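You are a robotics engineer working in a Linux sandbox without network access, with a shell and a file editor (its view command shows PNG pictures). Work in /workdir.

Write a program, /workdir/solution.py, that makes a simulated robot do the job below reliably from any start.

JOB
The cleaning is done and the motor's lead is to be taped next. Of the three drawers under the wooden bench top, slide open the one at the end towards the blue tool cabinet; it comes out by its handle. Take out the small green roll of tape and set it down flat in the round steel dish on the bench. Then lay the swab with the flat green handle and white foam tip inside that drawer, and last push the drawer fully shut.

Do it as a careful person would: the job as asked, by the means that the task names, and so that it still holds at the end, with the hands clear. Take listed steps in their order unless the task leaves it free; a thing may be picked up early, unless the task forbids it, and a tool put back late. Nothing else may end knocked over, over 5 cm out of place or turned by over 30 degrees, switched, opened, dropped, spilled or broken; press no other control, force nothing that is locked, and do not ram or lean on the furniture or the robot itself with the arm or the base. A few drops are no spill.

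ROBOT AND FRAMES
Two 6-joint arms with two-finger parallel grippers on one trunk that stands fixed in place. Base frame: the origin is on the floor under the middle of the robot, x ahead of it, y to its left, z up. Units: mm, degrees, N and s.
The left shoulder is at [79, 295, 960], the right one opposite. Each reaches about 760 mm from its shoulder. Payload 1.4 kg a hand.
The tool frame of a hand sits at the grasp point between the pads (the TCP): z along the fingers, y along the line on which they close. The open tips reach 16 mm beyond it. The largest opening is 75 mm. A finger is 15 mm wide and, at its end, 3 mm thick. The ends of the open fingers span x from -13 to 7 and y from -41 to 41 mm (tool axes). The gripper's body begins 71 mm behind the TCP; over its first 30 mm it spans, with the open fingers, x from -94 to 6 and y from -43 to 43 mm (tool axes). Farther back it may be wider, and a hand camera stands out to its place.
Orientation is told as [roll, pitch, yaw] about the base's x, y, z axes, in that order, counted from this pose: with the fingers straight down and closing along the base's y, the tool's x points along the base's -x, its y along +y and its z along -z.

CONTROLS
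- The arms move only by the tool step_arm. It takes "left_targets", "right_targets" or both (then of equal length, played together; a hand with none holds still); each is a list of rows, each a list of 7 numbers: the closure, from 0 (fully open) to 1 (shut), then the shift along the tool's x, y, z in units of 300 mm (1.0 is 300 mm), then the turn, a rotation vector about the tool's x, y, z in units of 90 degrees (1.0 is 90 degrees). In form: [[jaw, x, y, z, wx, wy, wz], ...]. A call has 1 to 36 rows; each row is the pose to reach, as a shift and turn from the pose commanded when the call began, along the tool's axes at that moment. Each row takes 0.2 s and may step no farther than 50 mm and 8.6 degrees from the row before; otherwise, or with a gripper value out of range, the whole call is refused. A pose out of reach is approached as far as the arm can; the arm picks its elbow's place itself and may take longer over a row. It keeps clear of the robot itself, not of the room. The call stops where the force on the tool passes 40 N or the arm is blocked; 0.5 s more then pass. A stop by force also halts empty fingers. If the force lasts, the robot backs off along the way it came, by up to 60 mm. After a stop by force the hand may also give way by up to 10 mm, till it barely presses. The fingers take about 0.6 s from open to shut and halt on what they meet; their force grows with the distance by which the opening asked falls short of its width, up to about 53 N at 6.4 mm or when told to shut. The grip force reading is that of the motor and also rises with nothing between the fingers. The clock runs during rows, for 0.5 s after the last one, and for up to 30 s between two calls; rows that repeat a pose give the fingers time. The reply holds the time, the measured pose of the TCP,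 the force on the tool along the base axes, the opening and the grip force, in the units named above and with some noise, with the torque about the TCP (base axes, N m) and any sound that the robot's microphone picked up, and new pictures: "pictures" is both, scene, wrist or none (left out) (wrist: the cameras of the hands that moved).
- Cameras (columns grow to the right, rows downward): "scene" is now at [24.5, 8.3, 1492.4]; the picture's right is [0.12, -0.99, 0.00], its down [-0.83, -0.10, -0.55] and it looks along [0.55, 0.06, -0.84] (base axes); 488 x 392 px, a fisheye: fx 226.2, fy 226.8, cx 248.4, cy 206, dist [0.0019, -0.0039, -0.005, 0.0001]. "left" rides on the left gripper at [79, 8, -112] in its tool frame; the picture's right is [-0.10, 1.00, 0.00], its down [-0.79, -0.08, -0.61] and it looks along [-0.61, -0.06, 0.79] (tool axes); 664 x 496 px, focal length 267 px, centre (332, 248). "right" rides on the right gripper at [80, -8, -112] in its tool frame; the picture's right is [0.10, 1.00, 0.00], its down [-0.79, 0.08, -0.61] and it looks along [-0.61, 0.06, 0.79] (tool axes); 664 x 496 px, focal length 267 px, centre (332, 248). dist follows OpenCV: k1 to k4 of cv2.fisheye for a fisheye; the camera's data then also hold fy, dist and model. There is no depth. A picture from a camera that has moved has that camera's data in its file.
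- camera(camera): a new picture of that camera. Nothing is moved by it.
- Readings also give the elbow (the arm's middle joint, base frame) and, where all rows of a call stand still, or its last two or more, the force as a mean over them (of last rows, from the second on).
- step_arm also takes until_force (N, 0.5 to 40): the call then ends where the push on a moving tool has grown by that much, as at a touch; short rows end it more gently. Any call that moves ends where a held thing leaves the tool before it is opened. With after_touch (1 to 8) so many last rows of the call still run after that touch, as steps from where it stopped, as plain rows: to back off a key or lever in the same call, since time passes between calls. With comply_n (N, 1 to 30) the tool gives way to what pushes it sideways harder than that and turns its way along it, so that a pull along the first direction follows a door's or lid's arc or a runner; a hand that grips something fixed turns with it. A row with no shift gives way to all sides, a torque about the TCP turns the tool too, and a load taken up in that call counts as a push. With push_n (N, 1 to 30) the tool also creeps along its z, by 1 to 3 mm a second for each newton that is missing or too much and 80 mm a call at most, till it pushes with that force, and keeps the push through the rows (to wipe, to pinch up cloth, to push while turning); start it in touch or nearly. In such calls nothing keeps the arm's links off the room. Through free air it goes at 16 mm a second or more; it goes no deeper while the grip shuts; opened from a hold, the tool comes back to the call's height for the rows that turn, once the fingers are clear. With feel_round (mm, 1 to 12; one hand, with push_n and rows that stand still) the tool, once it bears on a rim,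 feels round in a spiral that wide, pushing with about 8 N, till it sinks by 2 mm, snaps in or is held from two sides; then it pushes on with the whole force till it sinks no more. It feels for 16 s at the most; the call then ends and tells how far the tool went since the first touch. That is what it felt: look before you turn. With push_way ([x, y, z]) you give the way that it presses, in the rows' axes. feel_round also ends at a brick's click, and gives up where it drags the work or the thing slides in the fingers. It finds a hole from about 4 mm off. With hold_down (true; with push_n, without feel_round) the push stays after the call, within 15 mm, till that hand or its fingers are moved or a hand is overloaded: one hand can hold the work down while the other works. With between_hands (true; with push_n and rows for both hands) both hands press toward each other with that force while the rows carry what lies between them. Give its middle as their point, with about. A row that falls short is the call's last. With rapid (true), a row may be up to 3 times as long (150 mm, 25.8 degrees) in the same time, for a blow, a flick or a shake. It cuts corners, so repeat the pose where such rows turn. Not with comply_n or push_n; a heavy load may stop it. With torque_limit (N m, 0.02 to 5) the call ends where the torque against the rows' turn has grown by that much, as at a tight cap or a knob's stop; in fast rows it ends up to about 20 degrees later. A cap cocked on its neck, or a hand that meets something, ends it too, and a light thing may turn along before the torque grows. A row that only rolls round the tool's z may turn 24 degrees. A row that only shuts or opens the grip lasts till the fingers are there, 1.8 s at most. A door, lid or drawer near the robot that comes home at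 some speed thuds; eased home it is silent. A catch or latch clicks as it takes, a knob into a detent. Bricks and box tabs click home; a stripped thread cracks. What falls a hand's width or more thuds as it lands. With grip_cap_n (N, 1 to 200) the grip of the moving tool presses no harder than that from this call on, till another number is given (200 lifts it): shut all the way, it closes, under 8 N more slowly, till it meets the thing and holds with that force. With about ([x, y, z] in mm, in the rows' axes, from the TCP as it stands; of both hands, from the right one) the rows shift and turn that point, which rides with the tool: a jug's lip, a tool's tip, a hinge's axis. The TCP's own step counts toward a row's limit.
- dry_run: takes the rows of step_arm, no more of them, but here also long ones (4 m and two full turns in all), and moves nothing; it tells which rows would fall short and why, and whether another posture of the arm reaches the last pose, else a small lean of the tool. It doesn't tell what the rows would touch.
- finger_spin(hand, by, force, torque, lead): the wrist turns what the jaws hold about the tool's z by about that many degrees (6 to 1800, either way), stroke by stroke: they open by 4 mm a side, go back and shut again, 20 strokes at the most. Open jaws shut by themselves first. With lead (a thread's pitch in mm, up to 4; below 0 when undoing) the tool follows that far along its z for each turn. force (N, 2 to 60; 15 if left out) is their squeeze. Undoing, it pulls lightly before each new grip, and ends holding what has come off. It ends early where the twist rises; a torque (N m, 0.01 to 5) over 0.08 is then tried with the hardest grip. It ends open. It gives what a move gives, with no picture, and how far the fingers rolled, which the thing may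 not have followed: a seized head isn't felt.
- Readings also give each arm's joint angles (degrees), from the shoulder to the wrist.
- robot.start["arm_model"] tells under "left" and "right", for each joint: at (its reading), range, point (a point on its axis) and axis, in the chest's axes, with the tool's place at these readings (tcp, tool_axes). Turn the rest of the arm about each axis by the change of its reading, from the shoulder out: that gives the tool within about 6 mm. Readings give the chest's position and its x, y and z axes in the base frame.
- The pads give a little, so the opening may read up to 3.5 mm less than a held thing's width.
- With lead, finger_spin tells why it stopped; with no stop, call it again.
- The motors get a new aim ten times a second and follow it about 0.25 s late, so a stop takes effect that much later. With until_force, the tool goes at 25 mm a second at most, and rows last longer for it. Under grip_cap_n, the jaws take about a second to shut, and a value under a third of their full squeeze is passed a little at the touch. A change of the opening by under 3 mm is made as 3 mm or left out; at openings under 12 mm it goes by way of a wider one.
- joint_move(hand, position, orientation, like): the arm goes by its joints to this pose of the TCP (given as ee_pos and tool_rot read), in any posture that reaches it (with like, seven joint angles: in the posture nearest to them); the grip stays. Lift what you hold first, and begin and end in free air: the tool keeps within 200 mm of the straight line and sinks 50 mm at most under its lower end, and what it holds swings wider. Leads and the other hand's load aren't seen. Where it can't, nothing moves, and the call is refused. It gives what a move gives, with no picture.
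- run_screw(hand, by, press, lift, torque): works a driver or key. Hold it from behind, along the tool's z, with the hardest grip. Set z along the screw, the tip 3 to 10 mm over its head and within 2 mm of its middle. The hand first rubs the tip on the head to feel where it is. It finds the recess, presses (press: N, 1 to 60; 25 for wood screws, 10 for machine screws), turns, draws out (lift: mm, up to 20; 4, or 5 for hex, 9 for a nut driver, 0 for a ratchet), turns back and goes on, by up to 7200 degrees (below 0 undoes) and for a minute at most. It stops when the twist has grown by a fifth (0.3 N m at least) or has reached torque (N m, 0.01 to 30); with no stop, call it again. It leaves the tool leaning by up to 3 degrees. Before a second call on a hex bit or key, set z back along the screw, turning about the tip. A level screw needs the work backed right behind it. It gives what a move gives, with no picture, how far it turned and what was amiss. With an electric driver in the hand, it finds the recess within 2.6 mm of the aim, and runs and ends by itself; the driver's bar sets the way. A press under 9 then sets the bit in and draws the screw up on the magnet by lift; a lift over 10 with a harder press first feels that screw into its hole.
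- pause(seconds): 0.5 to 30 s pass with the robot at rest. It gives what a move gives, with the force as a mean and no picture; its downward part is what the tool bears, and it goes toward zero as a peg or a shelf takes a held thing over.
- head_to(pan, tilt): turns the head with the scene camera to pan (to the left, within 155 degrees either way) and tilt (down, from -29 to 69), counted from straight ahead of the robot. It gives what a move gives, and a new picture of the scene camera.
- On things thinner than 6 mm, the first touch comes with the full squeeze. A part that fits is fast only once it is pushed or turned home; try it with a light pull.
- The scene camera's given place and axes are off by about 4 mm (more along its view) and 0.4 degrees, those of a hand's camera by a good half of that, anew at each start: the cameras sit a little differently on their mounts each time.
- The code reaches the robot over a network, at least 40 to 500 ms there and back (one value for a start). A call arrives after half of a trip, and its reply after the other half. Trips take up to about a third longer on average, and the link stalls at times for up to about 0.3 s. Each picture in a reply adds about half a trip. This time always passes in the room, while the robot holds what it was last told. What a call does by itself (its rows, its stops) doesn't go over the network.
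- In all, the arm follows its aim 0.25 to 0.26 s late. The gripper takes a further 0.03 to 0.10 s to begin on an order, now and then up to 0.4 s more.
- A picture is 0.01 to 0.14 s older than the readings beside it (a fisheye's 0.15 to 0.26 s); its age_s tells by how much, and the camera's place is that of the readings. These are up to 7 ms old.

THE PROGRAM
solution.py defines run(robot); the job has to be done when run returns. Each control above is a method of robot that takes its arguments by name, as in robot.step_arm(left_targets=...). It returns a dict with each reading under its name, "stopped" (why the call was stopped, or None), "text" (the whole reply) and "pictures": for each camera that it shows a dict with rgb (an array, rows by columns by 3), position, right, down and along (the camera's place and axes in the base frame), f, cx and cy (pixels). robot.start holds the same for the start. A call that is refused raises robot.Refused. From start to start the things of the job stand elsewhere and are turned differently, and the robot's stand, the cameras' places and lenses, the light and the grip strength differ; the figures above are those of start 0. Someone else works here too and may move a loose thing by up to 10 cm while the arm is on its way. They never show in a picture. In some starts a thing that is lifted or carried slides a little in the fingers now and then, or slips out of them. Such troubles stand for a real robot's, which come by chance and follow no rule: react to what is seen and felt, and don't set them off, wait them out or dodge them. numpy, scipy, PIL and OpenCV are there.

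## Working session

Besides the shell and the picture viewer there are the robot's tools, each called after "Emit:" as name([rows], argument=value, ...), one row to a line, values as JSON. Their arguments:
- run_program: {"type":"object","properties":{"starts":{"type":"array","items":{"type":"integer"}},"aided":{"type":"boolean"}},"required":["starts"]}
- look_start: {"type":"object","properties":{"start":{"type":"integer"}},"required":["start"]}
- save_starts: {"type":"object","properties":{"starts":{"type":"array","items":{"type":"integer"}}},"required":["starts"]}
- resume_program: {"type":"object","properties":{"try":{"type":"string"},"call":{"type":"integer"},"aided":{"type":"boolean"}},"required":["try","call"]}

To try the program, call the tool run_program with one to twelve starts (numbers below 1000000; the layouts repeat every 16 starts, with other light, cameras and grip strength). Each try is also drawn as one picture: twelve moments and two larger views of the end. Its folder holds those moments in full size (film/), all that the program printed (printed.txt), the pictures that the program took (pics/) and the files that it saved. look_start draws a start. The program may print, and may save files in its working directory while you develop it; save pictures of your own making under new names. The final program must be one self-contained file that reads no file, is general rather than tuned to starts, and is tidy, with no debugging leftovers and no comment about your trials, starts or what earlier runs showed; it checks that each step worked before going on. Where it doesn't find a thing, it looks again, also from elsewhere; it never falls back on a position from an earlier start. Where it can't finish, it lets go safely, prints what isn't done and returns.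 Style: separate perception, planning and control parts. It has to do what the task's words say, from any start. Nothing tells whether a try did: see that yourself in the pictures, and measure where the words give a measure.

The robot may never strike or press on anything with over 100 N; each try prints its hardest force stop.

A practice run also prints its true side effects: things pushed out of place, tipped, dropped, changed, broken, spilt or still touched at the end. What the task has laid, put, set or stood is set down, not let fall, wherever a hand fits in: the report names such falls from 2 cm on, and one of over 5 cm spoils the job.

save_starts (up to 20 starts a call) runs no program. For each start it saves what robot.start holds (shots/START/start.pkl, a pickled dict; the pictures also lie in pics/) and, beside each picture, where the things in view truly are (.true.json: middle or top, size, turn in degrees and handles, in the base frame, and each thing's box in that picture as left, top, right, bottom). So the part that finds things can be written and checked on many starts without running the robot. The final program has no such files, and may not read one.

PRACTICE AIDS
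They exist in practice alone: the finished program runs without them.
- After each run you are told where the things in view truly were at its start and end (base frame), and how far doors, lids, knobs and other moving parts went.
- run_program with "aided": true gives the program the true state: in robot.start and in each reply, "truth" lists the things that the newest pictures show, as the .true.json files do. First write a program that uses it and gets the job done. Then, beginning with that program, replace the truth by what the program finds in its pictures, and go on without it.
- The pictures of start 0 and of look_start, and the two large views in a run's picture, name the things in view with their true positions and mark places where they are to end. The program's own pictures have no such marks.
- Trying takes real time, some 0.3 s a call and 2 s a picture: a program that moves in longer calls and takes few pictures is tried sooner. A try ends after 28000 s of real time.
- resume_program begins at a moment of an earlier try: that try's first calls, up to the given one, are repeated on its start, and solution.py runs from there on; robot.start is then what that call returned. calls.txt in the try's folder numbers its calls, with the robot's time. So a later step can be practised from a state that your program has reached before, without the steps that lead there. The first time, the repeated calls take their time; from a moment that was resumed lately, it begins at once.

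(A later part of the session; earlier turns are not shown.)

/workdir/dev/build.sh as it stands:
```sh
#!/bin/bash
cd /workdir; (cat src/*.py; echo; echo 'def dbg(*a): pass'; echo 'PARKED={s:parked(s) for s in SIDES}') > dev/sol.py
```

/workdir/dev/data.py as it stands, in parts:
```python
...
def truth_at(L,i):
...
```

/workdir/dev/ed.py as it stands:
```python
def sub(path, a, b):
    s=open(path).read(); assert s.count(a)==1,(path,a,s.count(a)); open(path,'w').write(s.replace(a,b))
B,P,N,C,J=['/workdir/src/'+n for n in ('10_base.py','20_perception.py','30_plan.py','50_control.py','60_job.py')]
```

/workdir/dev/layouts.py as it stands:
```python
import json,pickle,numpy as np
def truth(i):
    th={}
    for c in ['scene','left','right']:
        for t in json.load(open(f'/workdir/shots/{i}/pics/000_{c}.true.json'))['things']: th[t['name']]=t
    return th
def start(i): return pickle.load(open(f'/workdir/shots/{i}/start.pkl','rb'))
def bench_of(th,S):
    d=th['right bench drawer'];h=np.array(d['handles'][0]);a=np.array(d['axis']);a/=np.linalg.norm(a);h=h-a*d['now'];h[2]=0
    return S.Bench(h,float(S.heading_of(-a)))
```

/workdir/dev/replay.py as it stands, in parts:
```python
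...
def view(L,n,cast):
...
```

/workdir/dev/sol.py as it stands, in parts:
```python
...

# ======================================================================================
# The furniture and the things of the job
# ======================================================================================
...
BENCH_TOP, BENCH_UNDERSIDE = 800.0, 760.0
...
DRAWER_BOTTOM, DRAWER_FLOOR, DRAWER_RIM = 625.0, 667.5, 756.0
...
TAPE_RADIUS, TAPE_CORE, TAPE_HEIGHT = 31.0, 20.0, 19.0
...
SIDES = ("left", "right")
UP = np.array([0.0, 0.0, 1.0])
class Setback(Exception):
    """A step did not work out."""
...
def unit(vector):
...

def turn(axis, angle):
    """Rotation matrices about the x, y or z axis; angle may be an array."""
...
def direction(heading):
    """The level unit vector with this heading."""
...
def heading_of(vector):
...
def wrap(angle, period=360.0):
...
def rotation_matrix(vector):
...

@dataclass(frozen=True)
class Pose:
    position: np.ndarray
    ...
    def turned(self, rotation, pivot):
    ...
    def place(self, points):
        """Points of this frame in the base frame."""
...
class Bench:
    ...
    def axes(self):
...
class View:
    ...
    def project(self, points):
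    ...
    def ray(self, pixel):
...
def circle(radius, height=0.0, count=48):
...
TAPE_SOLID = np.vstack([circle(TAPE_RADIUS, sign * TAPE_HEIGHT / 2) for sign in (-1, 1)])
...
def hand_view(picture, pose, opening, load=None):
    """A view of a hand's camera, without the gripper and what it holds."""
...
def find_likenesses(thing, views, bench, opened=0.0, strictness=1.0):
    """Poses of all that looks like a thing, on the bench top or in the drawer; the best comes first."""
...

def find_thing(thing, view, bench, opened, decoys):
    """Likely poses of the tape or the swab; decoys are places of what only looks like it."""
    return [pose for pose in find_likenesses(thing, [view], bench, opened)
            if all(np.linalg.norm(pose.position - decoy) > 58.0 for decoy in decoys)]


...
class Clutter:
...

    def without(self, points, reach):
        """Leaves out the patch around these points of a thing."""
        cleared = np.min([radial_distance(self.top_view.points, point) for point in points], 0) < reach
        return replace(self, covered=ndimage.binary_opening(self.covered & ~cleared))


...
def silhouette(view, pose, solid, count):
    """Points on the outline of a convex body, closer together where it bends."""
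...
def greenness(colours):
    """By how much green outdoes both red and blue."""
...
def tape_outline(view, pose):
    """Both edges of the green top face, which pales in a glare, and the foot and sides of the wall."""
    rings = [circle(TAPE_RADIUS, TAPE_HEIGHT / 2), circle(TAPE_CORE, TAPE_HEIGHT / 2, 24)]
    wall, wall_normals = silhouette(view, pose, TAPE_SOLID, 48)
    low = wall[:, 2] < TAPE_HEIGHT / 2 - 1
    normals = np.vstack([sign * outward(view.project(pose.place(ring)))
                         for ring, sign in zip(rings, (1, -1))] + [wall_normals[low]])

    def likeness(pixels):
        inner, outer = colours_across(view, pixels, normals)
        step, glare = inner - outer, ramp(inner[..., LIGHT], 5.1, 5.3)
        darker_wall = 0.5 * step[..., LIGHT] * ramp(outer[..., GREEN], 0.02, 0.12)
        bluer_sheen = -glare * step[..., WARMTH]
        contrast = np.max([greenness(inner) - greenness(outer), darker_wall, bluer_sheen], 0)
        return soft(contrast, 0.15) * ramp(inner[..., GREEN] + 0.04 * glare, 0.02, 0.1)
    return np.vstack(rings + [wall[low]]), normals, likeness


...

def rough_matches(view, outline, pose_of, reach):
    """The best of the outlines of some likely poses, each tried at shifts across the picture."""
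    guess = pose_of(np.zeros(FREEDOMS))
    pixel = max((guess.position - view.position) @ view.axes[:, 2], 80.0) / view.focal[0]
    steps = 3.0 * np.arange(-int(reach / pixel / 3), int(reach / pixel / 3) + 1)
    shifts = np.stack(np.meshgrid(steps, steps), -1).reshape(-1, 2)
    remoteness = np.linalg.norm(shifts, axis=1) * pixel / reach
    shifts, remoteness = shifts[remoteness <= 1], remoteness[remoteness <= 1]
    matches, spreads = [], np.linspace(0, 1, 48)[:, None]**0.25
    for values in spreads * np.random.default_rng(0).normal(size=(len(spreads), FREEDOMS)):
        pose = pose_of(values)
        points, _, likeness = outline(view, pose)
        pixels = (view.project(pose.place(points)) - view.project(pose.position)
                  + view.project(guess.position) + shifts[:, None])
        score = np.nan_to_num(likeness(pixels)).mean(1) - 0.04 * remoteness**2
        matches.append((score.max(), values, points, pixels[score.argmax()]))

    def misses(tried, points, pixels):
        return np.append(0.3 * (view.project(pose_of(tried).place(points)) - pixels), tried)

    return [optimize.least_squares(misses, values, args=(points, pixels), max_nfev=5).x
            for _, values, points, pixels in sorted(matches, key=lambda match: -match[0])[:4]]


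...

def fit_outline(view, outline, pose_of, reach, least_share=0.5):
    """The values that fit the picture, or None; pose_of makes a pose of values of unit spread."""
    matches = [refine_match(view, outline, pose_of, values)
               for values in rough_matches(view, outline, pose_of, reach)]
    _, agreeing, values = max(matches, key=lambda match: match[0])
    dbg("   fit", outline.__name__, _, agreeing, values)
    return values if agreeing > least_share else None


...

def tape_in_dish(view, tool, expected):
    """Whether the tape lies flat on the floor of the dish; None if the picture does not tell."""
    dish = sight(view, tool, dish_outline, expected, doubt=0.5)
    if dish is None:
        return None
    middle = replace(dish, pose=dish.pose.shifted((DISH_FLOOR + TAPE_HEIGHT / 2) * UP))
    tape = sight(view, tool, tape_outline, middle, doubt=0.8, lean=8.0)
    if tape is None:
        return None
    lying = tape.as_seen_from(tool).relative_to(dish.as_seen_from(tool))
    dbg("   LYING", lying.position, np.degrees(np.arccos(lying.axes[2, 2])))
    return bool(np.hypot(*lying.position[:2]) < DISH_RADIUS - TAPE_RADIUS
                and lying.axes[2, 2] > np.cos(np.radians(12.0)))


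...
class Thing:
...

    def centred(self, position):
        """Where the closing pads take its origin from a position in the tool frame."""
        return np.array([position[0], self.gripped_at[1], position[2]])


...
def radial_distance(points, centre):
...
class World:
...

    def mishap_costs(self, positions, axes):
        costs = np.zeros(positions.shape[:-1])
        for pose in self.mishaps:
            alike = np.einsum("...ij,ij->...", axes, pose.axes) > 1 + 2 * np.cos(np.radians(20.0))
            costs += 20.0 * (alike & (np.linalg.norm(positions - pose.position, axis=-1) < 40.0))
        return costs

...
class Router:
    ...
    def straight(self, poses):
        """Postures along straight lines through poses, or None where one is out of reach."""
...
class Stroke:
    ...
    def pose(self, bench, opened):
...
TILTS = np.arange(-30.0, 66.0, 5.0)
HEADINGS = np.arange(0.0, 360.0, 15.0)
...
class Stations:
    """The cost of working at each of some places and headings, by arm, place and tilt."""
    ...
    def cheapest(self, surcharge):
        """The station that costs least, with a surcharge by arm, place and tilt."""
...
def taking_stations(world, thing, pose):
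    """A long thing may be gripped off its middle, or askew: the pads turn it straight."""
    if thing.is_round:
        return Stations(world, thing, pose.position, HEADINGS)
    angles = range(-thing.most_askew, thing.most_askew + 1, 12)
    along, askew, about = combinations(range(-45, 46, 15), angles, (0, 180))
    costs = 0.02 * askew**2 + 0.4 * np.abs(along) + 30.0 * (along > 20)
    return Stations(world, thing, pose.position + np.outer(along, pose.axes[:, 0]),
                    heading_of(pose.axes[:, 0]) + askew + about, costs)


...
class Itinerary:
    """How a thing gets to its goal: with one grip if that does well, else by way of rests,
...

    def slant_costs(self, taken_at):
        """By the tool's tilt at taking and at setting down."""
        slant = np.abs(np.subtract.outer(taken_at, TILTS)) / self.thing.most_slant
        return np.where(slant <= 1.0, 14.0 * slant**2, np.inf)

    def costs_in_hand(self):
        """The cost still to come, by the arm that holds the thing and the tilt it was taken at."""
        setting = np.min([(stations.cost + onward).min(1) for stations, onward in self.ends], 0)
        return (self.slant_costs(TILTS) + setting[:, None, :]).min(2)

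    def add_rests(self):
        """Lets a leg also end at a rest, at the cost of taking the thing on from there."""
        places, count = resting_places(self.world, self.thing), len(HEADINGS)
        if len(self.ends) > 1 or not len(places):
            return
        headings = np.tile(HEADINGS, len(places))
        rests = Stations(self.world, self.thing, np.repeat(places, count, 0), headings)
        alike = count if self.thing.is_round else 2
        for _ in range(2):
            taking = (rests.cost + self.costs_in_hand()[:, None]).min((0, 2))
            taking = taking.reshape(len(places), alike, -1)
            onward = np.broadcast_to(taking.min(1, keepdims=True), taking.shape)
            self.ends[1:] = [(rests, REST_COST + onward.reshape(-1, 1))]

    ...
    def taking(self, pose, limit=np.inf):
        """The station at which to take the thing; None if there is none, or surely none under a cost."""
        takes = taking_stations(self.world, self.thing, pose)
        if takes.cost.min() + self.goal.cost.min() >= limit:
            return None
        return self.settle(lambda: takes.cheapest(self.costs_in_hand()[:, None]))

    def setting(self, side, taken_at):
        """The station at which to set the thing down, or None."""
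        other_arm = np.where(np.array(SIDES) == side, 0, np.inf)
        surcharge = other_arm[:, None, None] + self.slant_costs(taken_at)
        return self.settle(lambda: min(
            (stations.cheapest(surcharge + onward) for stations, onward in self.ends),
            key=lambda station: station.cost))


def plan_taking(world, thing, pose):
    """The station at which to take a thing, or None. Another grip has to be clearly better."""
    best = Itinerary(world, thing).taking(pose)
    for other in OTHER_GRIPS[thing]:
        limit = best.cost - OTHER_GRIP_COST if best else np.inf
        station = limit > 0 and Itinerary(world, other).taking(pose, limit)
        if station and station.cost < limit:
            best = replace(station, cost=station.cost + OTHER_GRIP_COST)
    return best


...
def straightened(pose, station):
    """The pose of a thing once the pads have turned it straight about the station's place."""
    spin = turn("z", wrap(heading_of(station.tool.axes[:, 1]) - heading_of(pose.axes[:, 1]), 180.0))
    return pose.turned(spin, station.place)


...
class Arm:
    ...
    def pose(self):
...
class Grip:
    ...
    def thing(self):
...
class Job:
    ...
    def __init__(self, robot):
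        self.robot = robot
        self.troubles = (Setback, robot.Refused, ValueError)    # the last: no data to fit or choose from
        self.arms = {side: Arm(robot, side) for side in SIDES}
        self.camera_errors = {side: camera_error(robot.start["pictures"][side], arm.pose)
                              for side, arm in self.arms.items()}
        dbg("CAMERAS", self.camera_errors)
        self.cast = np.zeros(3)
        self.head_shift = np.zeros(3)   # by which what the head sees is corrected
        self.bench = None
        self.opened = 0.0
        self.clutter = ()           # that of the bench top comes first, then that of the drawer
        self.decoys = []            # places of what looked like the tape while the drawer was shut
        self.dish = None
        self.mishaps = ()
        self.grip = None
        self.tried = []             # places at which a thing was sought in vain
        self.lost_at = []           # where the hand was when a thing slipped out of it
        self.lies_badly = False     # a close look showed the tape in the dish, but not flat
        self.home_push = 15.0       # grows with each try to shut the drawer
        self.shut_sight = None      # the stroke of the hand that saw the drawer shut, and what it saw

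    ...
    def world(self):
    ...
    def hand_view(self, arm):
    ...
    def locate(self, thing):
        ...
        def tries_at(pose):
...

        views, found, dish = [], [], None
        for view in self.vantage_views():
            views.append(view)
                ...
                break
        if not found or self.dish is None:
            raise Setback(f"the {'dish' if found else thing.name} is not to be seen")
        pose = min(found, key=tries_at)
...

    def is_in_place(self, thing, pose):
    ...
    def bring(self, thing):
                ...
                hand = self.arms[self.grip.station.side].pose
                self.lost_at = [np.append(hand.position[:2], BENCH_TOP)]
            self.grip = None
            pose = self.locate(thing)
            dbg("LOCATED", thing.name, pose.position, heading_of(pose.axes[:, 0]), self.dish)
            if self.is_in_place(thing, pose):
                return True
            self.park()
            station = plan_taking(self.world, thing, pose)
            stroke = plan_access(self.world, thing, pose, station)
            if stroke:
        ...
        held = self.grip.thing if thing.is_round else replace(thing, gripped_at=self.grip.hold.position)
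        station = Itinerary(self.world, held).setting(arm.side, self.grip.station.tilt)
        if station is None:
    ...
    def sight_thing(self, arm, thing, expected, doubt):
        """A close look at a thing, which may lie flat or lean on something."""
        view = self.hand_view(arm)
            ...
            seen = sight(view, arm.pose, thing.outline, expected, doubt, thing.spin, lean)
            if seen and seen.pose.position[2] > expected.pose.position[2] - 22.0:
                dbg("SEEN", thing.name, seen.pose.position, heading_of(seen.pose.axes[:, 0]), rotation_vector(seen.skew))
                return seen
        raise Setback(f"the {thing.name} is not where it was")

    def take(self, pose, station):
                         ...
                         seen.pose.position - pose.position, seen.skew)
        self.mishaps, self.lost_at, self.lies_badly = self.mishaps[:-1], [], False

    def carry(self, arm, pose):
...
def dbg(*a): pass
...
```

View /workdir/v.png

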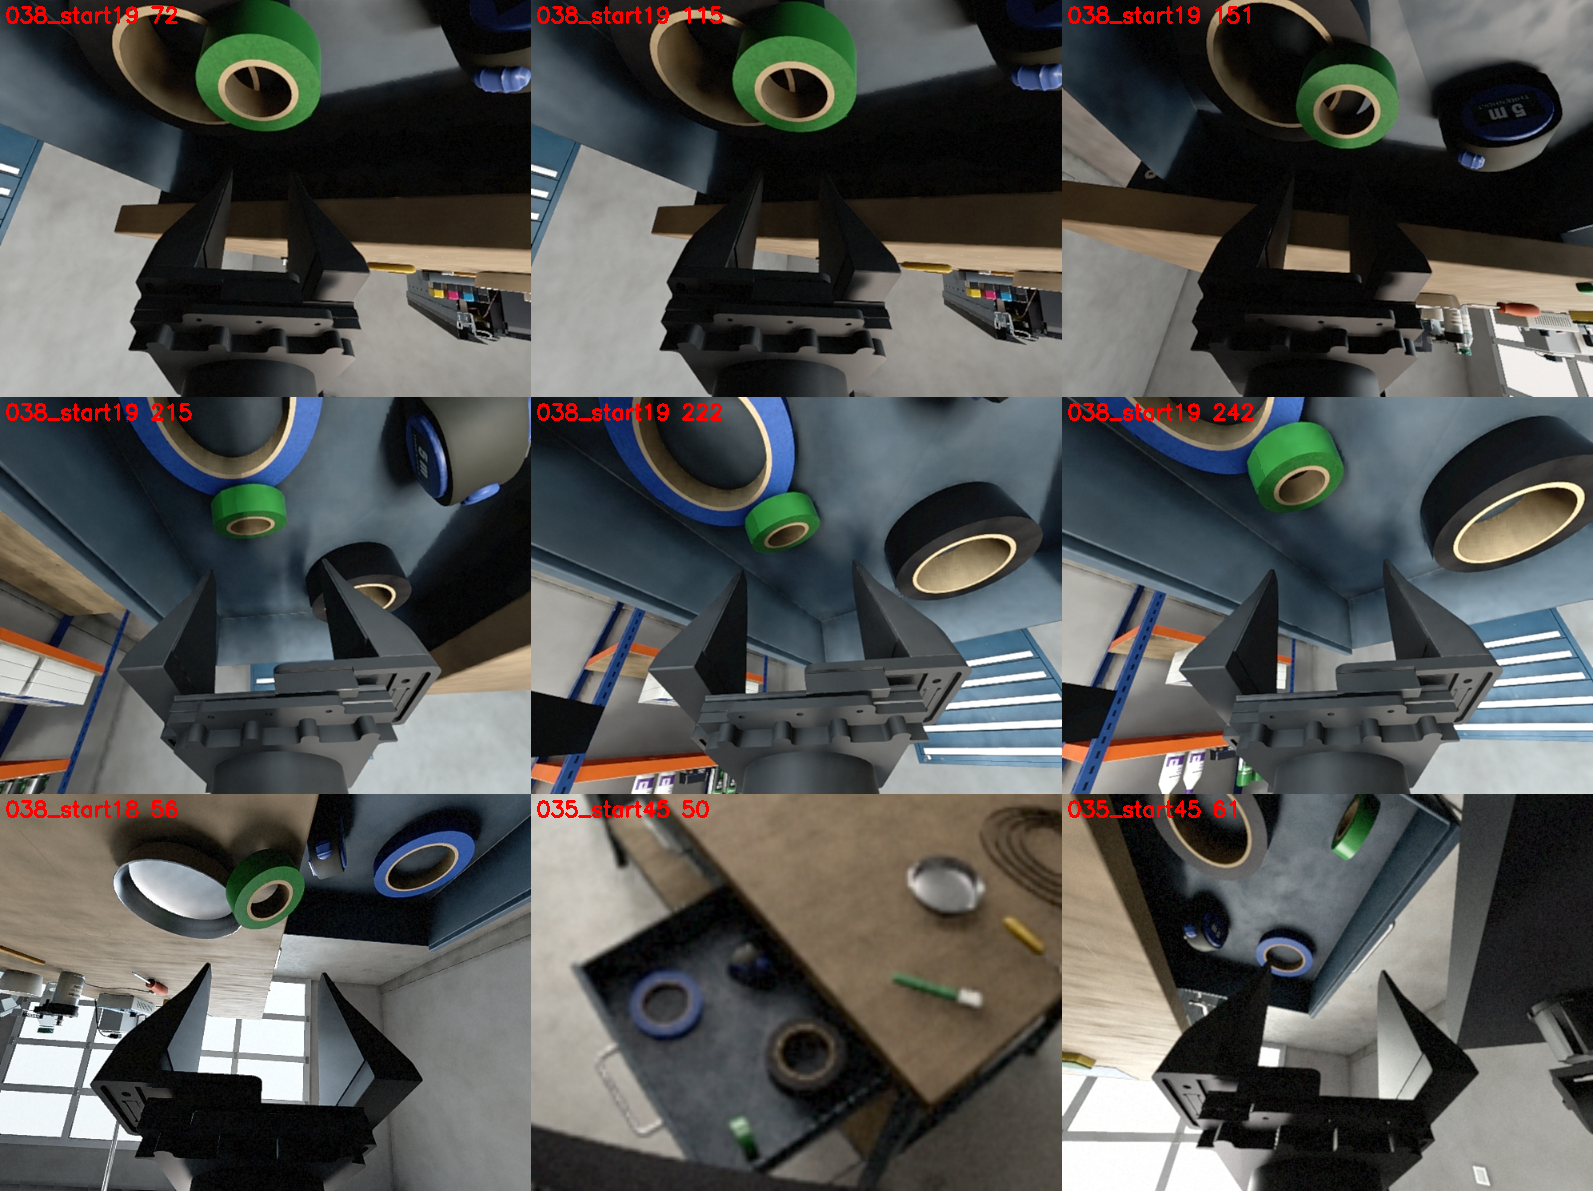

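```bash
cd /workdir; cat > dev/e6.py <<'E'
from ed import *
sub(P,'''    """Both edges of the green top face, which pales in a glare, and the foot and sides of the wall."""
    rings = [circle(TAPE_RADIUS, TAPE_HEIGHT / 2), circle(TAPE_CORE, TAPE_HEIGHT / 2, 24)]
    wall, wall_normals = silhouette(view, pose, TAPE_SOLID, 48)
    low = wall[:, 2] < TAPE_HEIGHT / 2 - 1
''','''    """Both edges of the green face in view, which pales in a glare, and the foot and sides of the wall."""
    face = np.copysign(TAPE_HEIGHT / 2, (view.position - pose.position) @ pose.axes[:, 2])
    rings = [circle(TAPE_RADIUS, face), circle(TAPE_CORE, face, 24)]
    wall, wall_normals = silhouette(view, pose, TAPE_SOLID, 48)
    low = np.abs(wall[:, 2] - face) > 1
''')
sub(P,'''def tape_in_dish(view''','''def search_tape(view):
    """The pose of the largest green patch, if that is the tape in any attitude; else None."""
    labels, count = ndimage.label(ndimage.binary_opening(greenness(view.colours) > 0.12, iterations=2))
    if not count:
        return None
    patch = np.argwhere(labels == 1 + np.bincount(labels.ravel())[1:].argmax())[:, ::-1]
    rays = np.array([view.ray(pixel) for pixel in cv2.convexHull(np.int32(patch))[:, 0]])
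    ends = rays[list(divmod((rays @ rays.T).argmin(), len(rays)))]
    middle = view.position + ends.mean(0) * 2 * TAPE_RADIUS / np.linalg.norm(ends[0] - ends[1])

    def pose_of(values):
        return Pose(middle + 8.0 * values[:3], view.axes @ rotation_matrix(values[3:6] * [50, 50, 0]))

    values = fit_outline(view, tape_outline, pose_of, 12.0, 0.65)
    return None if values is None else pose_of(values)


def tape_in_dish(view''')
E
cd dev; python3 e6.py; ./build.sh
cat > t56.py <<'E'
from replay import *
import time
def hv(L,n):
    i=[k for k,(t,kw,r) in enumerate(L) if kw.get('n',0)>=n and t=='camera'][0]
    sd,pic=list(L[i][2]['pictures'].items())[0]; last=[r for t,kw,r in L[:i+1] if 'left_ee_pos' in r][-1]
    return S.hand_view(pic,pose(last,sd),last[sd+'_opening']),truth_at(L,i),pic,pose(last,sd)
if __name__=='__main__':
  S.dbg=lambda *a:print('    ',*[np.round(x,2) if not isinstance(x,str) else x for x in a[:4]])
  for d,ns in (('038_start19',(33,72,79,93,99,115,151,158,215,222,236,242,262)),('038_start18',(33,55)),('035_start45',(30,61,66,70)),('038_start17',(51,57,64,67,97,104))):
    L=log('/workdir/runs/'+d)
    for n in ns:
        v,th,_,_=hv(L,n);t0=time.time();p=S.search_tape(v);t=th['insulating tape']
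        print(d,n,'%.1fs'%(time.time()-t0),t['centre'],t['tilt'],p and (p.position-t['centre'],round(np.degrees(np.arccos(abs(p.axes[2,2])))),round(float(S.heading_of(p.axes[:,2]*np.sign(p.axes[2,2]))))))
E
OMP_NUM_THREADS=1 python3 t56.py
python3 - <<'E'
import glob,re,numpy as np
dz=[]
for f in glob.glob('/workdir/runs/03[1-8]*/dbg.txt')+glob.glob('/workdir/runs/027*/dbg.txt'):
    z=None
    for l in open(f):
        m=re.match(r'(LOCATED|SEEN) (\w+) \[\s*(\S+)\s+(\S+)\s+([\d.]+)',l)
        if m and m[1]=='LOCATED': z=float(m[5])
        elif m and z: dz.append(float(m[5])-z);z=None
print(len(dz),np.sort(dz)[:6],np.sort(dz)[-10:])
E
```

```text
        fit tape_outline 0.73 0.96
038_start19 33 0.7s [511.0, -169.0, 677.0] 0 (array([ -3.2, -16.5,  16. ]), 4, 130)
        fit tape_outline 0.66 0.84
038_start19 72 0.7s [571.0, -72.0, 725.0] 0 (array([-1.3,  4.1,  3.2]), 3, -119)
        fit tape_outline 0.64 0.82
038_start19 79 0.9s [571.0, -72.0, 725.0] 0 (array([-1.5,  4.5,  3.3]), 3, -119)
        fit tape_outline 0.53 0.83
038_start19 93 0.7s [571.0, -72.0, 725.0] 0 (array([ 648.4, 2794.4,  399.2]), 24, -108)
        fit tape_outline 0.68 0.88
038_start19 99 0.6s [571.0, -72.0, 725.0] 0 (array([-13.4, -14.3,  29.9]), 2, -171)
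        fit tape_outline 0.63 0.81
038_start19 115 0.7s [571.0, -72.0, 725.0] 0 (array([-1.6,  5.3,  3.4]), 3, -118)
        fit tape_outline 0.66 0.86
038_start19 151 0.7s [571.0, -72.0, 725.0] 0 (array([-0.2,  2. ,  3. ]), 3, -116)
        fit tape_outline 0.68 0.9
038_start19 158 0.6s [571.0, -72.0, 725.0] 0 (array([-1.1,  1.4,  3.7]), 3, -113)
        fit tape_outline 0.46 0.6
038_start19 215 0.7s [429.0, -99.0, 692.0] 32 None
        fit tape_outline 0.5 0.65
038_start19 222 0.6s [429.0, -99.0, 692.0] 32 None
        fit tape_outline 0.53 0.69
038_start19 236 0.6s [429.0, -99.0, 692.0] 32 (array([  0.9, -19.8,  13.9]), 87, -44)
        fit tape_outline 0.64 0.84
038_start19 242 0.7s [429.0, -99.0, 692.0] 32 (array([  0.7, -17.8,   7.1]), 28, -39)
        fit tape_outline 0.7 0.92
038_start19 262 0.7s [429.0, -99.0, 692.0] 32 (array([  0.4, -18. ,   7.4]), 28, -39)
        fit tape_outline 0.61 0.8
038_start18 33 0.6s [393.0, 84.0, 677.0] 0 (array([ 0.5, -4.1,  2.9]), 1, 36)
        fit tape_outline 0.74 0.97
038_start18 55 0.6s [588.0, -3.0, 823.0] 29 (array([ 1.5, -5.5, -1.4]), 28, 148)
        fit tape_outline 0.39 0.51
035_start45 30 0.6s [300.0, 152.0, 677.0] 0 None
        fit tape_outline 0.29 0.47
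035_start45 61 0.6s [240.0, 109.0, 699.0] 90 None
        fit tape_outline 0.3 0.48
035_start45 66 0.3s [240.0, 109.0, 699.0] 90 None
        fit tape_outline 0.41 0.61
035_start45 70 0.5s [240.0, 109.0, 699.0] 90 None
        fit tape_outline 0.61 0.8
038_start17 51 0.6s [339.0, 303.0, 677.0] 0 (array([ 9.7, -0.3,  4.3]), 5, -177)
        fit tape_outline 0.63 0.83
038_start17 57 0.8s [266.0, 289.0, 677.0] 0 (array([ 6.1,  0.6, -2.6]), 5, -176)
        fit tape_outline 0.8 1.0
038_start17 64 0.6s [266.0, 289.0, 677.0] 0 (array([  4.2, -10.1,  -4.9]), 7, 109)
        fit tape_outline 0.72 0.9
038_start17 67 0.6s [266.0, 289.0, 677.0] 0 (array([ 7.9, -7.6, -0.5]), 6, 164)
        fit tape_outline 0.72 0.95
038_start17 97 0.6s [435.0, 120.0, 809.0] 0 (array([  7.5, -16.4,  23. ]), 7, 168)
        fit tape_outline 0.36 0.53
038_start17 104 0.7s [435.0, 120.0, 809.0] 0 None
190 [-7.8 -7.5 -7.5 -5.9 -5.9 -5.5] [13.  13.  13.2 15.3 15.3 15.5 15.7 16.9 18.6 52.8]
```

```bash
cd /workdir; cat > dev/e7.py <<'E'
from ed import *
sub(P,'''def rough_matches(view, outline, pose_of, reach):''','''def rough_matches(view, outline, pose_of, reach, count):''')
sub(P,'''np.linspace(0, 1, 48)[:, None]**0.25''','''np.linspace(0, 1, 12 * count)[:, None]**0.25''')
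sub(P,'''key=lambda match: -match[0])[:4]]''','''key=lambda match: -match[0])[:count]]''')
sub(P,'''def fit_outline(view, outline, pose_of, reach, least_share=0.5):''','''def fit_outline(view, outline, pose_of, reach, least_share=0.5, tries=4):''')
sub(P,'''rough_matches(view, outline, pose_of, reach)]''','''rough_matches(view, outline, pose_of, reach, tries)]''')
sub(P,'''pose_of, 12.0, 0.65)''','''pose_of, 15.0, 0.65, tries=24)''')
E
cd dev; python3 e7.py; ./build.sh
cat > t57.py <<'E'
from t56 import *
from scipy import ndimage
tiles=[]
res=[]
S.dbg=lambda *a:res.append(a[2:4])
for d,ns in (('038_start19',(93,215,222,236)),('035_start45',(30,61,66,70)),('038_start17',(104,))):
    L=log('/workdir/runs/'+d)
    for n in ns:
        v,th,pic,_=hv(L,n);t0=time.time();p=S.search_tape(v);t=th['insulating tape']
        print(d,n,'%.1fs'%(time.time()-t0),np.round(res[-1],2).tolist(),t['centre'],t['tilt'],p and (p.position-t['centre'],round(np.degrees(np.arccos(abs(p.axes[2,2])))),round(float(S.heading_of(p.axes[:,2]*np.sign(p.axes[2,2]))))))
        im=np.clip((bgr(pic)/255.)**0.7*255,0,255).astype('uint8')
        m=ndimage.binary_opening(S.greenness(v.colours)>0.12,iterations=2);im[m&~ndimage.binary_erosion(m)]=(255,0,255)
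        if p:
            for q in v.project(p.place(S.tape_outline(v,p)[0])): cv2.circle(im,tuple(np.int32(q).tolist()),1,(0,0,255),-1)
        tiles.append(cv2.resize(im[:330],(664,330)))
cv2.imwrite('/workdir/v.png',np.vstack([np.hstack(tiles[i:i+3]) for i in (0,3,6)]))
E
OMP_NUM_THREADS=1 python3 t57.py
```

```text
038_start19 93 3.9s [0.5, 0.8] [571.0, -72.0, 725.0] 0 (array([ 646.9, 2794.8,  399.8]), 26, -104)
038_start19 215 4.7s [0.7, 0.92] [429.0, -99.0, 692.0] 32 (array([ -0.6, -16.7,   7.9]), 27, -39)
038_start19 222 5.3s [0.72, 0.92] [429.0, -99.0, 692.0] 32 (array([  0.2, -14.8,   9.1]), 28, -40)
038_start19 236 4.3s [0.73, 0.99] [429.0, -99.0, 692.0] 32 (array([  3.9, -23.6,  11.6]), 28, -40)
035_start45 30 5.2s [0.72, 0.9] [300.0, 152.0, 677.0] 0 (array([-2.3, -3.5,  0.1]), 1, 27)
035_start45 61 4.2s [0.55, 0.78] [240.0, 109.0, 699.0] 90 (array([ 4.7, 14.6, -0.1]), 90, -56)
035_start45 66 3.0s [0.63, 0.84] [240.0, 109.0, 699.0] 90 (array([ -13.2,  191.7, -483.6]), 21, -91)
035_start45 70 3.7s [0.44, 0.64] [240.0, 109.0, 699.0] 90 None
038_start17 104 4.6s [0.69, 0.92] [435.0, 120.0, 809.0] 0 (array([  3.6, -16.3,  23.2]), 7, 168)
```

View /workdir/v.png

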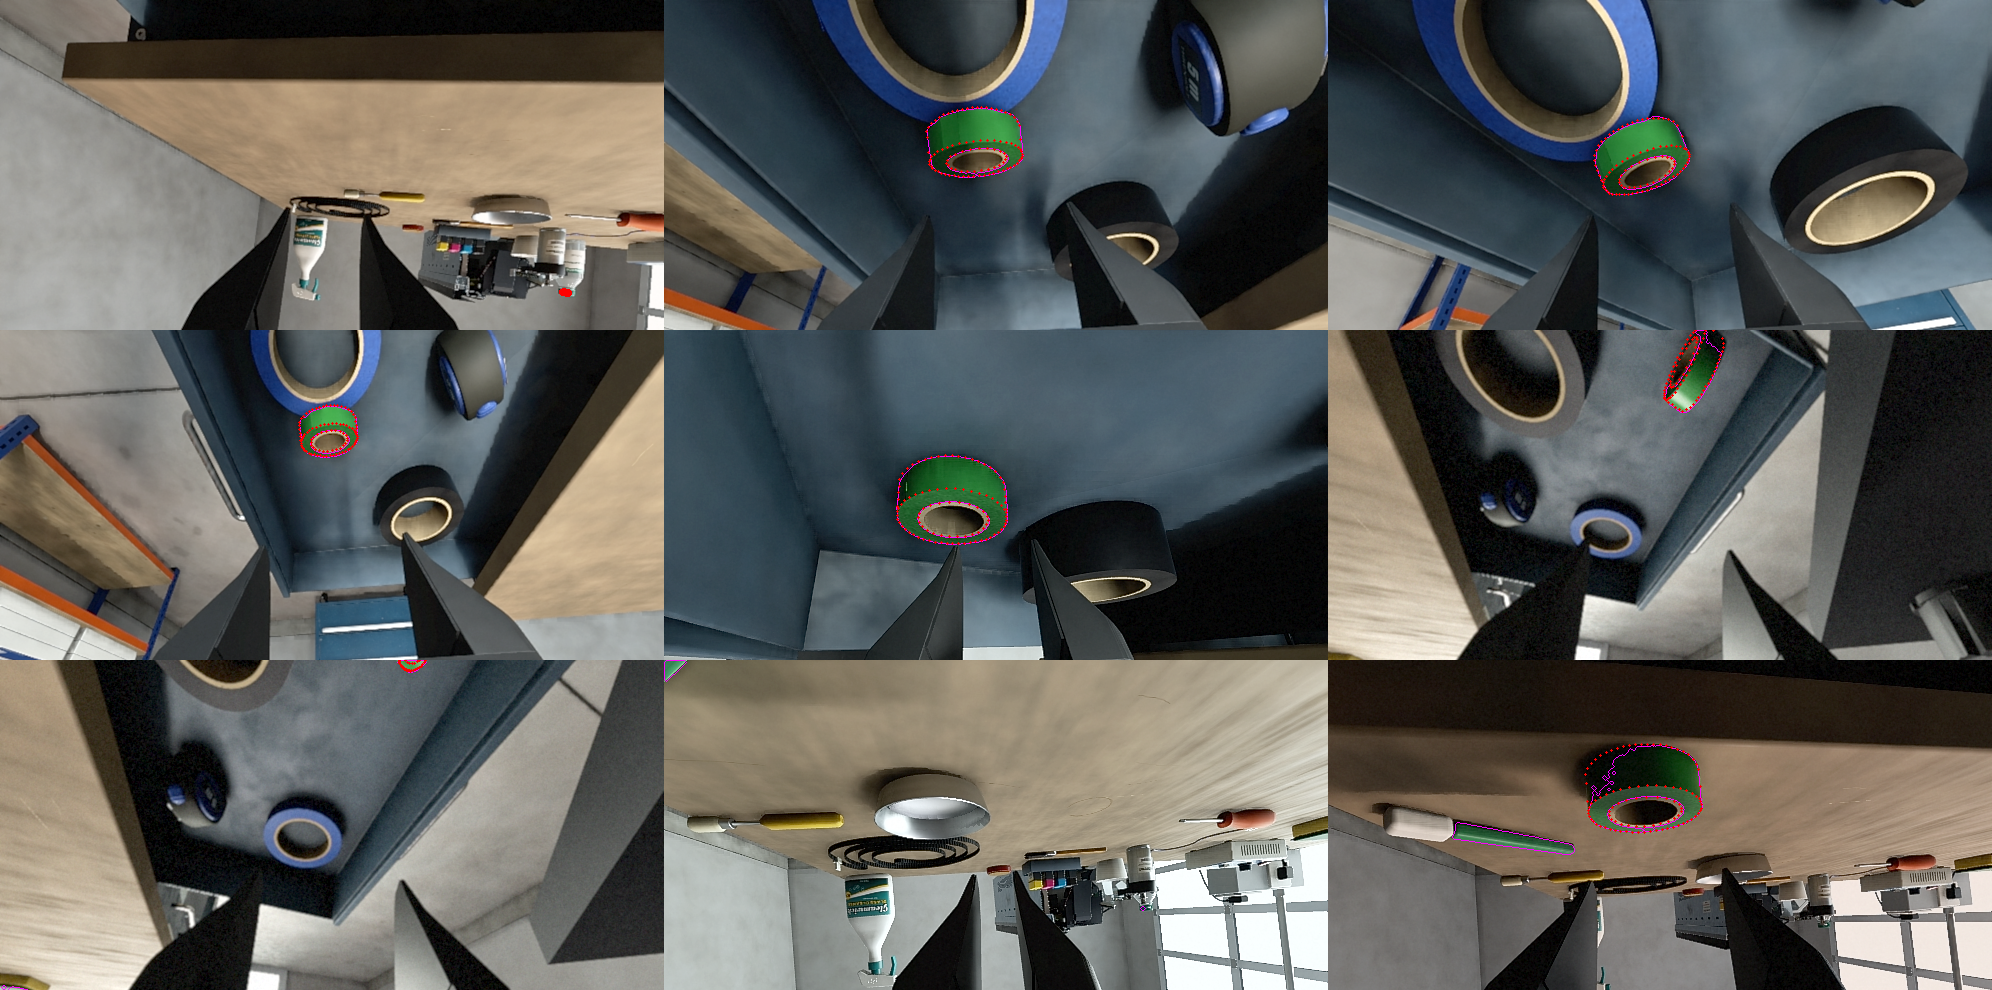

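```bash
cd /workdir; cat > dev/e8.py <<'E'
from ed import *
# perception
sub(P,'''def find_thing(thing, view, bench, opened, decoys):
    """Likely poses of the tape or the swab; decoys are places of what only looks like it."""
    return [pose for pose in find_likenesses(thing, [view], bench, opened)
''','''def find_thing(thing, view, bench, opened, decoys, strictness=1.0):
    """Likely poses of the tape or the swab; decoys are places of what only looks like it."""
    return [pose for pose in find_likenesses(thing, [view], bench, opened, strictness)
''')
sub(P,'''def search_tape(view):
    """The pose of the largest green patch, if that is the tape in any attitude; else None."""
''','''def search_tape(view, place):
    """The pose of the largest green patch, if that is the tape in any attitude near a place, or None."""
''')
sub(P,'''    return None if values is None else pose_of(values)


def tape_in_dish''','''    if values is None or np.linalg.norm(pose_of(values).position - place) > 110.0:
        return None
    return come_to_rest(pose_of(values))


def come_to_rest(tape):
    """A sighted pose of the tape, level if it is nearly so, and on the surface if it is near that."""
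    normal = tape.axes[:, 2] * np.sign(tape.axes[2, 2])
    lean = np.degrees(np.arccos(normal[2]))
    axes = turn("z", heading_of(normal)) @ turn("y", lean if lean > 12.0 else 0.0)
    gap = tape.position[2] + (TAPE_SOLID @ axes[2]).min() - surface_under(tape.position)
    return Pose(tape.position - (gap if gap < 28.0 else 0.0) * UP, axes)


def tape_in_dish''')
sub(P,'''    def centred(self, position):''','''    def lies_flat(self, pose):
        return pose.axes[2, 2] > 0.99 and pose.position[2] < surface_under(pose.position) + 2 * self.rest

    def centred(self, position):''')
sub(B,'''# ======================================================================================
# Robot model''','''def surface_under(place):
    return BENCH_TOP if place[2] > BENCH_TOP - 15.0 else DRAWER_FLOOR


# ======================================================================================
# Robot model''')
sub(B,'''@dataclass(frozen=True)
class Pose:''','''def levelling_tilt(axes, normal):
    """The tilt at which a tool holds a thing level, if it grips with these axes across this normal."""
    local = normal @ axes
    return wrap(np.degrees(np.arctan2(local[..., 0], local[..., 2])) - 20.0, 180.0) + 20.0


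@dataclass(frozen=True)
class Pose:''')
# planning
sub(N,'''    def mishap_costs(self''','''    def without(self, points, reach):
        return replace(self, clutter=tuple(patch.without(points, reach) for patch in self.clutter))

    def mishap_costs(self''')
sub(N,'''    """A long thing may be gripped off its middle, or askew: the pads turn it straight."""
    if thing.is_round:
        return Stations(world, thing, pose.position, HEADINGS)
''','''    """The swab may be gripped off its middle. The pads turn it straight, and a leaning tape too."""
    if thing.is_round:
        headings = HEADINGS + heading_of(pose.axes[:, 1])
        askew = np.abs(direction(headings + 90.0) @ pose.axes[:, 2])
        return Stations(world, thing, pose.position, headings, np.where(askew < 0.3, 80 * askew, np.inf))
''')
sub(N,'''    def slant_costs(self, taken_at):
        """By the tool's tilt at taking and at setting down."""
        slant = np.abs(np.subtract.outer(taken_at, TILTS)) / self.thing.most_slant
        return np.where(slant <= 1.0, 14.0 * slant**2, np.inf)

    def costs_in_hand(self):
        """The cost still to come, by the arm that holds the thing and the tilt it was taken at."""
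        setting = np.min([(stations.cost + onward).min(1) for stations, onward in self.ends], 0)
        return (self.slant_costs(TILTS) + setting[:, None, :]).min(2)
''','''    def slant_costs(self, level_at):
        """By the tool's tilt at which the thing is level, and that at which it is set down."""
        slant = np.abs(np.subtract.outer(level_at, TILTS)) / self.thing.most_slant
        return np.where(slant < 1.01, 14.0 * slant**2, np.inf)

    def costs_in_hand(self, stations, normal=UP):
        """The cost still to come after taking the thing at these stations, by arm, place and tilt."""
        setting = np.min([(ends.cost + onward).min(1) for ends, onward in self.ends], 0)
        slant_costs = self.slant_costs(levelling_tilt(stations.axes, normal))
        return (slant_costs + setting[:, None, None]).min(-1)
''')
sub(N,'''(rests.cost + self.costs_in_hand()[:, None])''','''(rests.cost + self.costs_in_hand(rests))''')
sub(N,'''takes.cheapest(self.costs_in_hand()[:, None]))''','''takes.cheapest(self.costs_in_hand(takes, pose.axes[:, 2])))''')
sub(N,'''    def setting(self, side, taken_at):
        """The station at which to set the thing down, or None."""
        other_arm = np.where(np.array(SIDES) == side, 0, np.inf)
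        surcharge = other_arm[:, None, None] + self.slant_costs(taken_at)
''','''    def setting(self, side, hold):
        """The station at which to set the thing down, or None."""
        other_arm = np.where(np.array(SIDES) == side, 0, np.inf)
        surcharge = other_arm[:, None, None] + self.slant_costs(levelling_tilt(np.eye(3), hold.axes[:, 2]))
''')
sub(N,'''    """The station at which to take a thing, or None. Another grip has to be clearly better."""
''','''    """The station at which to take a thing, or None. Another grip has to be clearly better."""
    if not thing.lies_flat(pose):       # it rests on the clutter, and seems to be part of it
        return Itinerary(world.without([pose.position], 85.0), thing).taking(pose)
''')
sub(N,'''    spin = turn("z", wrap(heading_of(station.tool.axes[:, 1]) - heading_of(pose.axes[:, 1]), 180.0))
    return pose.turned(spin, station.place)
''','''    axis, closing = pose.axes[:, 2 if station.thing.is_round else 0], station.tool.axes[:, 1]
    spin = np.degrees(np.arcsin(axis @ closing)) * unit(np.cross(closing, axis))
    return pose.turned(rotation_matrix(spin), station.place)
''')
# job
sub(J,'''        self.lies_badly = False ''','''        self.retakes = 0            # tries left to pick it up and set it down, should it fall into place
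        self.glimpse = None         # the tape's pose, if a close look showed it not lying flat
        self.lies_badly = False ''')
sub(J,'''        views, found, dish = [], [], None
''','''        views, found, dish = [], [self.glimpse] if self.glimpse else [], None
        self.glimpse = None
''')
sub(J,'''        if not found or self.dish is None:
''','''        if self.lost_at and not found:      # it may have landed on its edge
            found = sorted(find_thing(thing, views[0], self.bench, self.opened, decoys, 0.2),
                           key=lambda pose: radial_distance(pose.position, self.lost_at[0]))
        if not found or self.dish is None:
''')
sub(J,'''                self.lost_at = [np.append(hand.position[:2], BENCH_TOP)]
''','''                self.lost_at, self.retakes = [np.append(hand.position[:2], BENCH_TOP)], 4
''')
sub(J,'''            if self.is_in_place(thing, pose):
                return True
''','''            if self.is_in_place(thing, pose):
                if not self.retakes:
                    return True
                self.retakes -= 1
''')
sub(J,'''.setting(arm.side, self.grip.station.tilt)''','''.setting(arm.side, self.grip.hold)''')
sub(J,'''        """A close look at a thing, which may lie flat or lean on something."""''','''        """A close look at a thing, which may lean a little. A tape that lies otherwise is noted."""''')
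sub(J,'''            if seen and seen.pose.position[2] > expected.pose.position[2] - 22.0:
''','''            if seen and -22.0 < seen.pose.position[2] - expected.pose.position[2] < 32.0:
''')
sub(J,'''        raise Setback(f"the {thing.name} is not where it was")
''','''        pose = thing.is_round and search_tape(view, expected.pose.position)
        self.glimpse = pose if pose and not thing.lies_flat(pose) else None
        dbg("GLIMPSE", pose and (pose.position, pose.axes[:, 2]))
        raise Setback(f"the {thing.name} is not where it was")
''')
sub(J,'''        self.mishaps, self.lost_at, self.lies_badly = self.mishaps[:-1], [], False
''','''        self.mishaps, self.lost_at, self.retakes, self.lies_badly = self.mishaps[:-1], [], 0, False
''')
E
cd dev; python3 e8.py; ./build.sh; cat t52.py; cat sim.py | head -60
```

```text
from sim import *
import multiprocessing as mp
def one(i): return f'{i} '+trial(*layout(i))
print('\n'.join(mp.Pool(2).map(one,range(16),1)))
from data import *
from layouts import truth
from dataclasses import replace
import time,pickle
HEAD=pickle.load(open('/workdir/shots/0/start.pkl','rb'))['pictures']['scene']
def head_axes(pan,tilt):
    R=S.turn('z',pan)@S.turn('y',tilt);return dict(along=R[:,0],right=-R[:,1],down=-R[:,2])
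def fake(b,us,vs,z,discs,height):
    top=S.TopView([],b,us,vs,z);m=np.zeros(top.u.shape,bool)
    for c,r in discs: m|=S.radial_distance(top.points,c)<r
    view=S.scene_view(dict(HEAD,**head_axes(S.heading_of(b.to_base([-50.,60,0])),55)),np.zeros(3),S.PARKED);top=S.TopView([view],b,us,vs,z)
    return S.Clutter(top,m,height)
def tape_uv():
    out={}
    for d in runs('01[467]'):
        L=log(d);th=next(truth_at(L,i) for i in range(len(L)) if 'insulating tape' in truth_at(L,i))
        if 'insulating tape' in th:
            b=bench_of(th);out[int(d.split('start')[-1])%16]=b.to_bench(th['insulating tape']['centre'])+[0,th['right bench drawer']['now'],0]
    return out
try: UV=pickle.load(open('/workdir/dev/uv.pkl','rb'))
except Exception: UV=tape_uv();pickle.dump(UV,open('/workdir/dev/uv.pkl','wb'))
def desc(st):
    q,room=S.solve_postures(st.side,st.tool.position,st.tool.axes)
    return f"{'' if st.thing in (S.TAPE,S.SWAB) else 'OTHER '}{st.side[0]} t{st.tilt:.0f} r{S.radial_distance(st.place,S.SHOULDER[st.side]):.0f} z{st.tool.position[2]:.0f} roll{q[0,5]:.0f} room{room[0]:.0f} hov{st.hover[2]:.0f}/{st.peek[2]:.0f}"
def worlds(b,opened,dish,other):
    cb=fake(b,b.span,(20,560),805,[(b.to_base([u,313,0]),14) for u in range(-440,-320,10)]+[(b.to_base([100,500,0]),115)]+other,832)
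    cd=fake(b,(-196,196),(54-opened,60),675,[(b.to_base([-102,138-opened,0]),60)],696)
    ce=fake(b,(-196,196),(54-opened,60),675,[(b.to_base([99,257-opened,0]),62),(b.to_base([-71,278-opened,0]),45)],730)
    return S.World(S.PARKED,b,opened,(cb,cd,ce),dish)
def trial(b,tape,dish,swab,oiler,short=12):
    g=S.plan_stroke(S.World(S.PARKED,b),S.TRAVELS);opened=g.goal-short;out=f"{g.side[0]}{g.goal}"
    for thing in (S.TAPE,S.SWAB):
        P=S.Pose(b.to_base(tape-[0,opened,0]),np.eye(3)) if thing is S.TAPE else swab
        other=oiler+([(swab.place([x,0,0]),12) for x in range(-60,61,10)] if thing is S.TAPE else [])
        t0=time.time();out+=f"\n    {thing.name}:"
        for k in range(5):
            W=worlds(b,opened,dish,other);take=S.plan_taking(W,thing,P);I=S.Itinerary(W,take.thing if take else thing)
            st=S.plan_access(W,thing,P,take)
            if st: out+=f" (c{take and take.cost} slide {st.side[0]}{st.goal})";P=P.shifted((opened-st.goal+4)*b.inward);opened=st.goal-4;continue
            put=take and I.setting(take.side,take.tilt)
            if not put: out+=f" FAIL take {S.taking_stations(W,thing,P).cost.min():.0f} goal {I.ends[0][0].cost.min():.0f}";break
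            a,f,_=W.clearances(take.side,S.posture_for(take.side,take.tool),take.thing.opening,working=True)
            out+=f" [{desc(take)} a{a[0]:.0f} f{f[0]:.0f} > {desc(put)}] c{take.cost:.0f}"
            if put.is_goal: break
            P=S.Pose(put.place,S.turn('z',S.heading_of(put.tool.axes[:,1])-90))
        out+=f" (g{I.ends[0][0].cost.min():.0f}) {time.time()-t0:.0f}s"
    g=S.plan_stroke(S.World(S.PARKED,b,opened),[0.,opened/2]);out+=f"  shut {g.side[0]}{g.goal}"
    return out
def layout(i):
    th=truth(i);b=bench_of(th);dish=np.array(th['steel parts dish']['centre'])*[1,1,0]+[0,0,800]
    sw=S.Pose(np.array(th['foam swab']['centre'])*[1,1,0]+[0,0,806],S.turn('z',th['foam swab']['yaw']))
    o=th.get('felt oiler');oil=[(np.array(o['centre'])+x*S.direction(o['yaw']),11) for x in range(-65,66,10)] if o else []
    return b,UV.get(i,np.array([140,110,677.]))-[0,2,0],dish,sw,oil
if __name__=='__main__':
    for i in map(int,sys.argv[1:]): print(i,trial(*layout(i)),flush=True)
```

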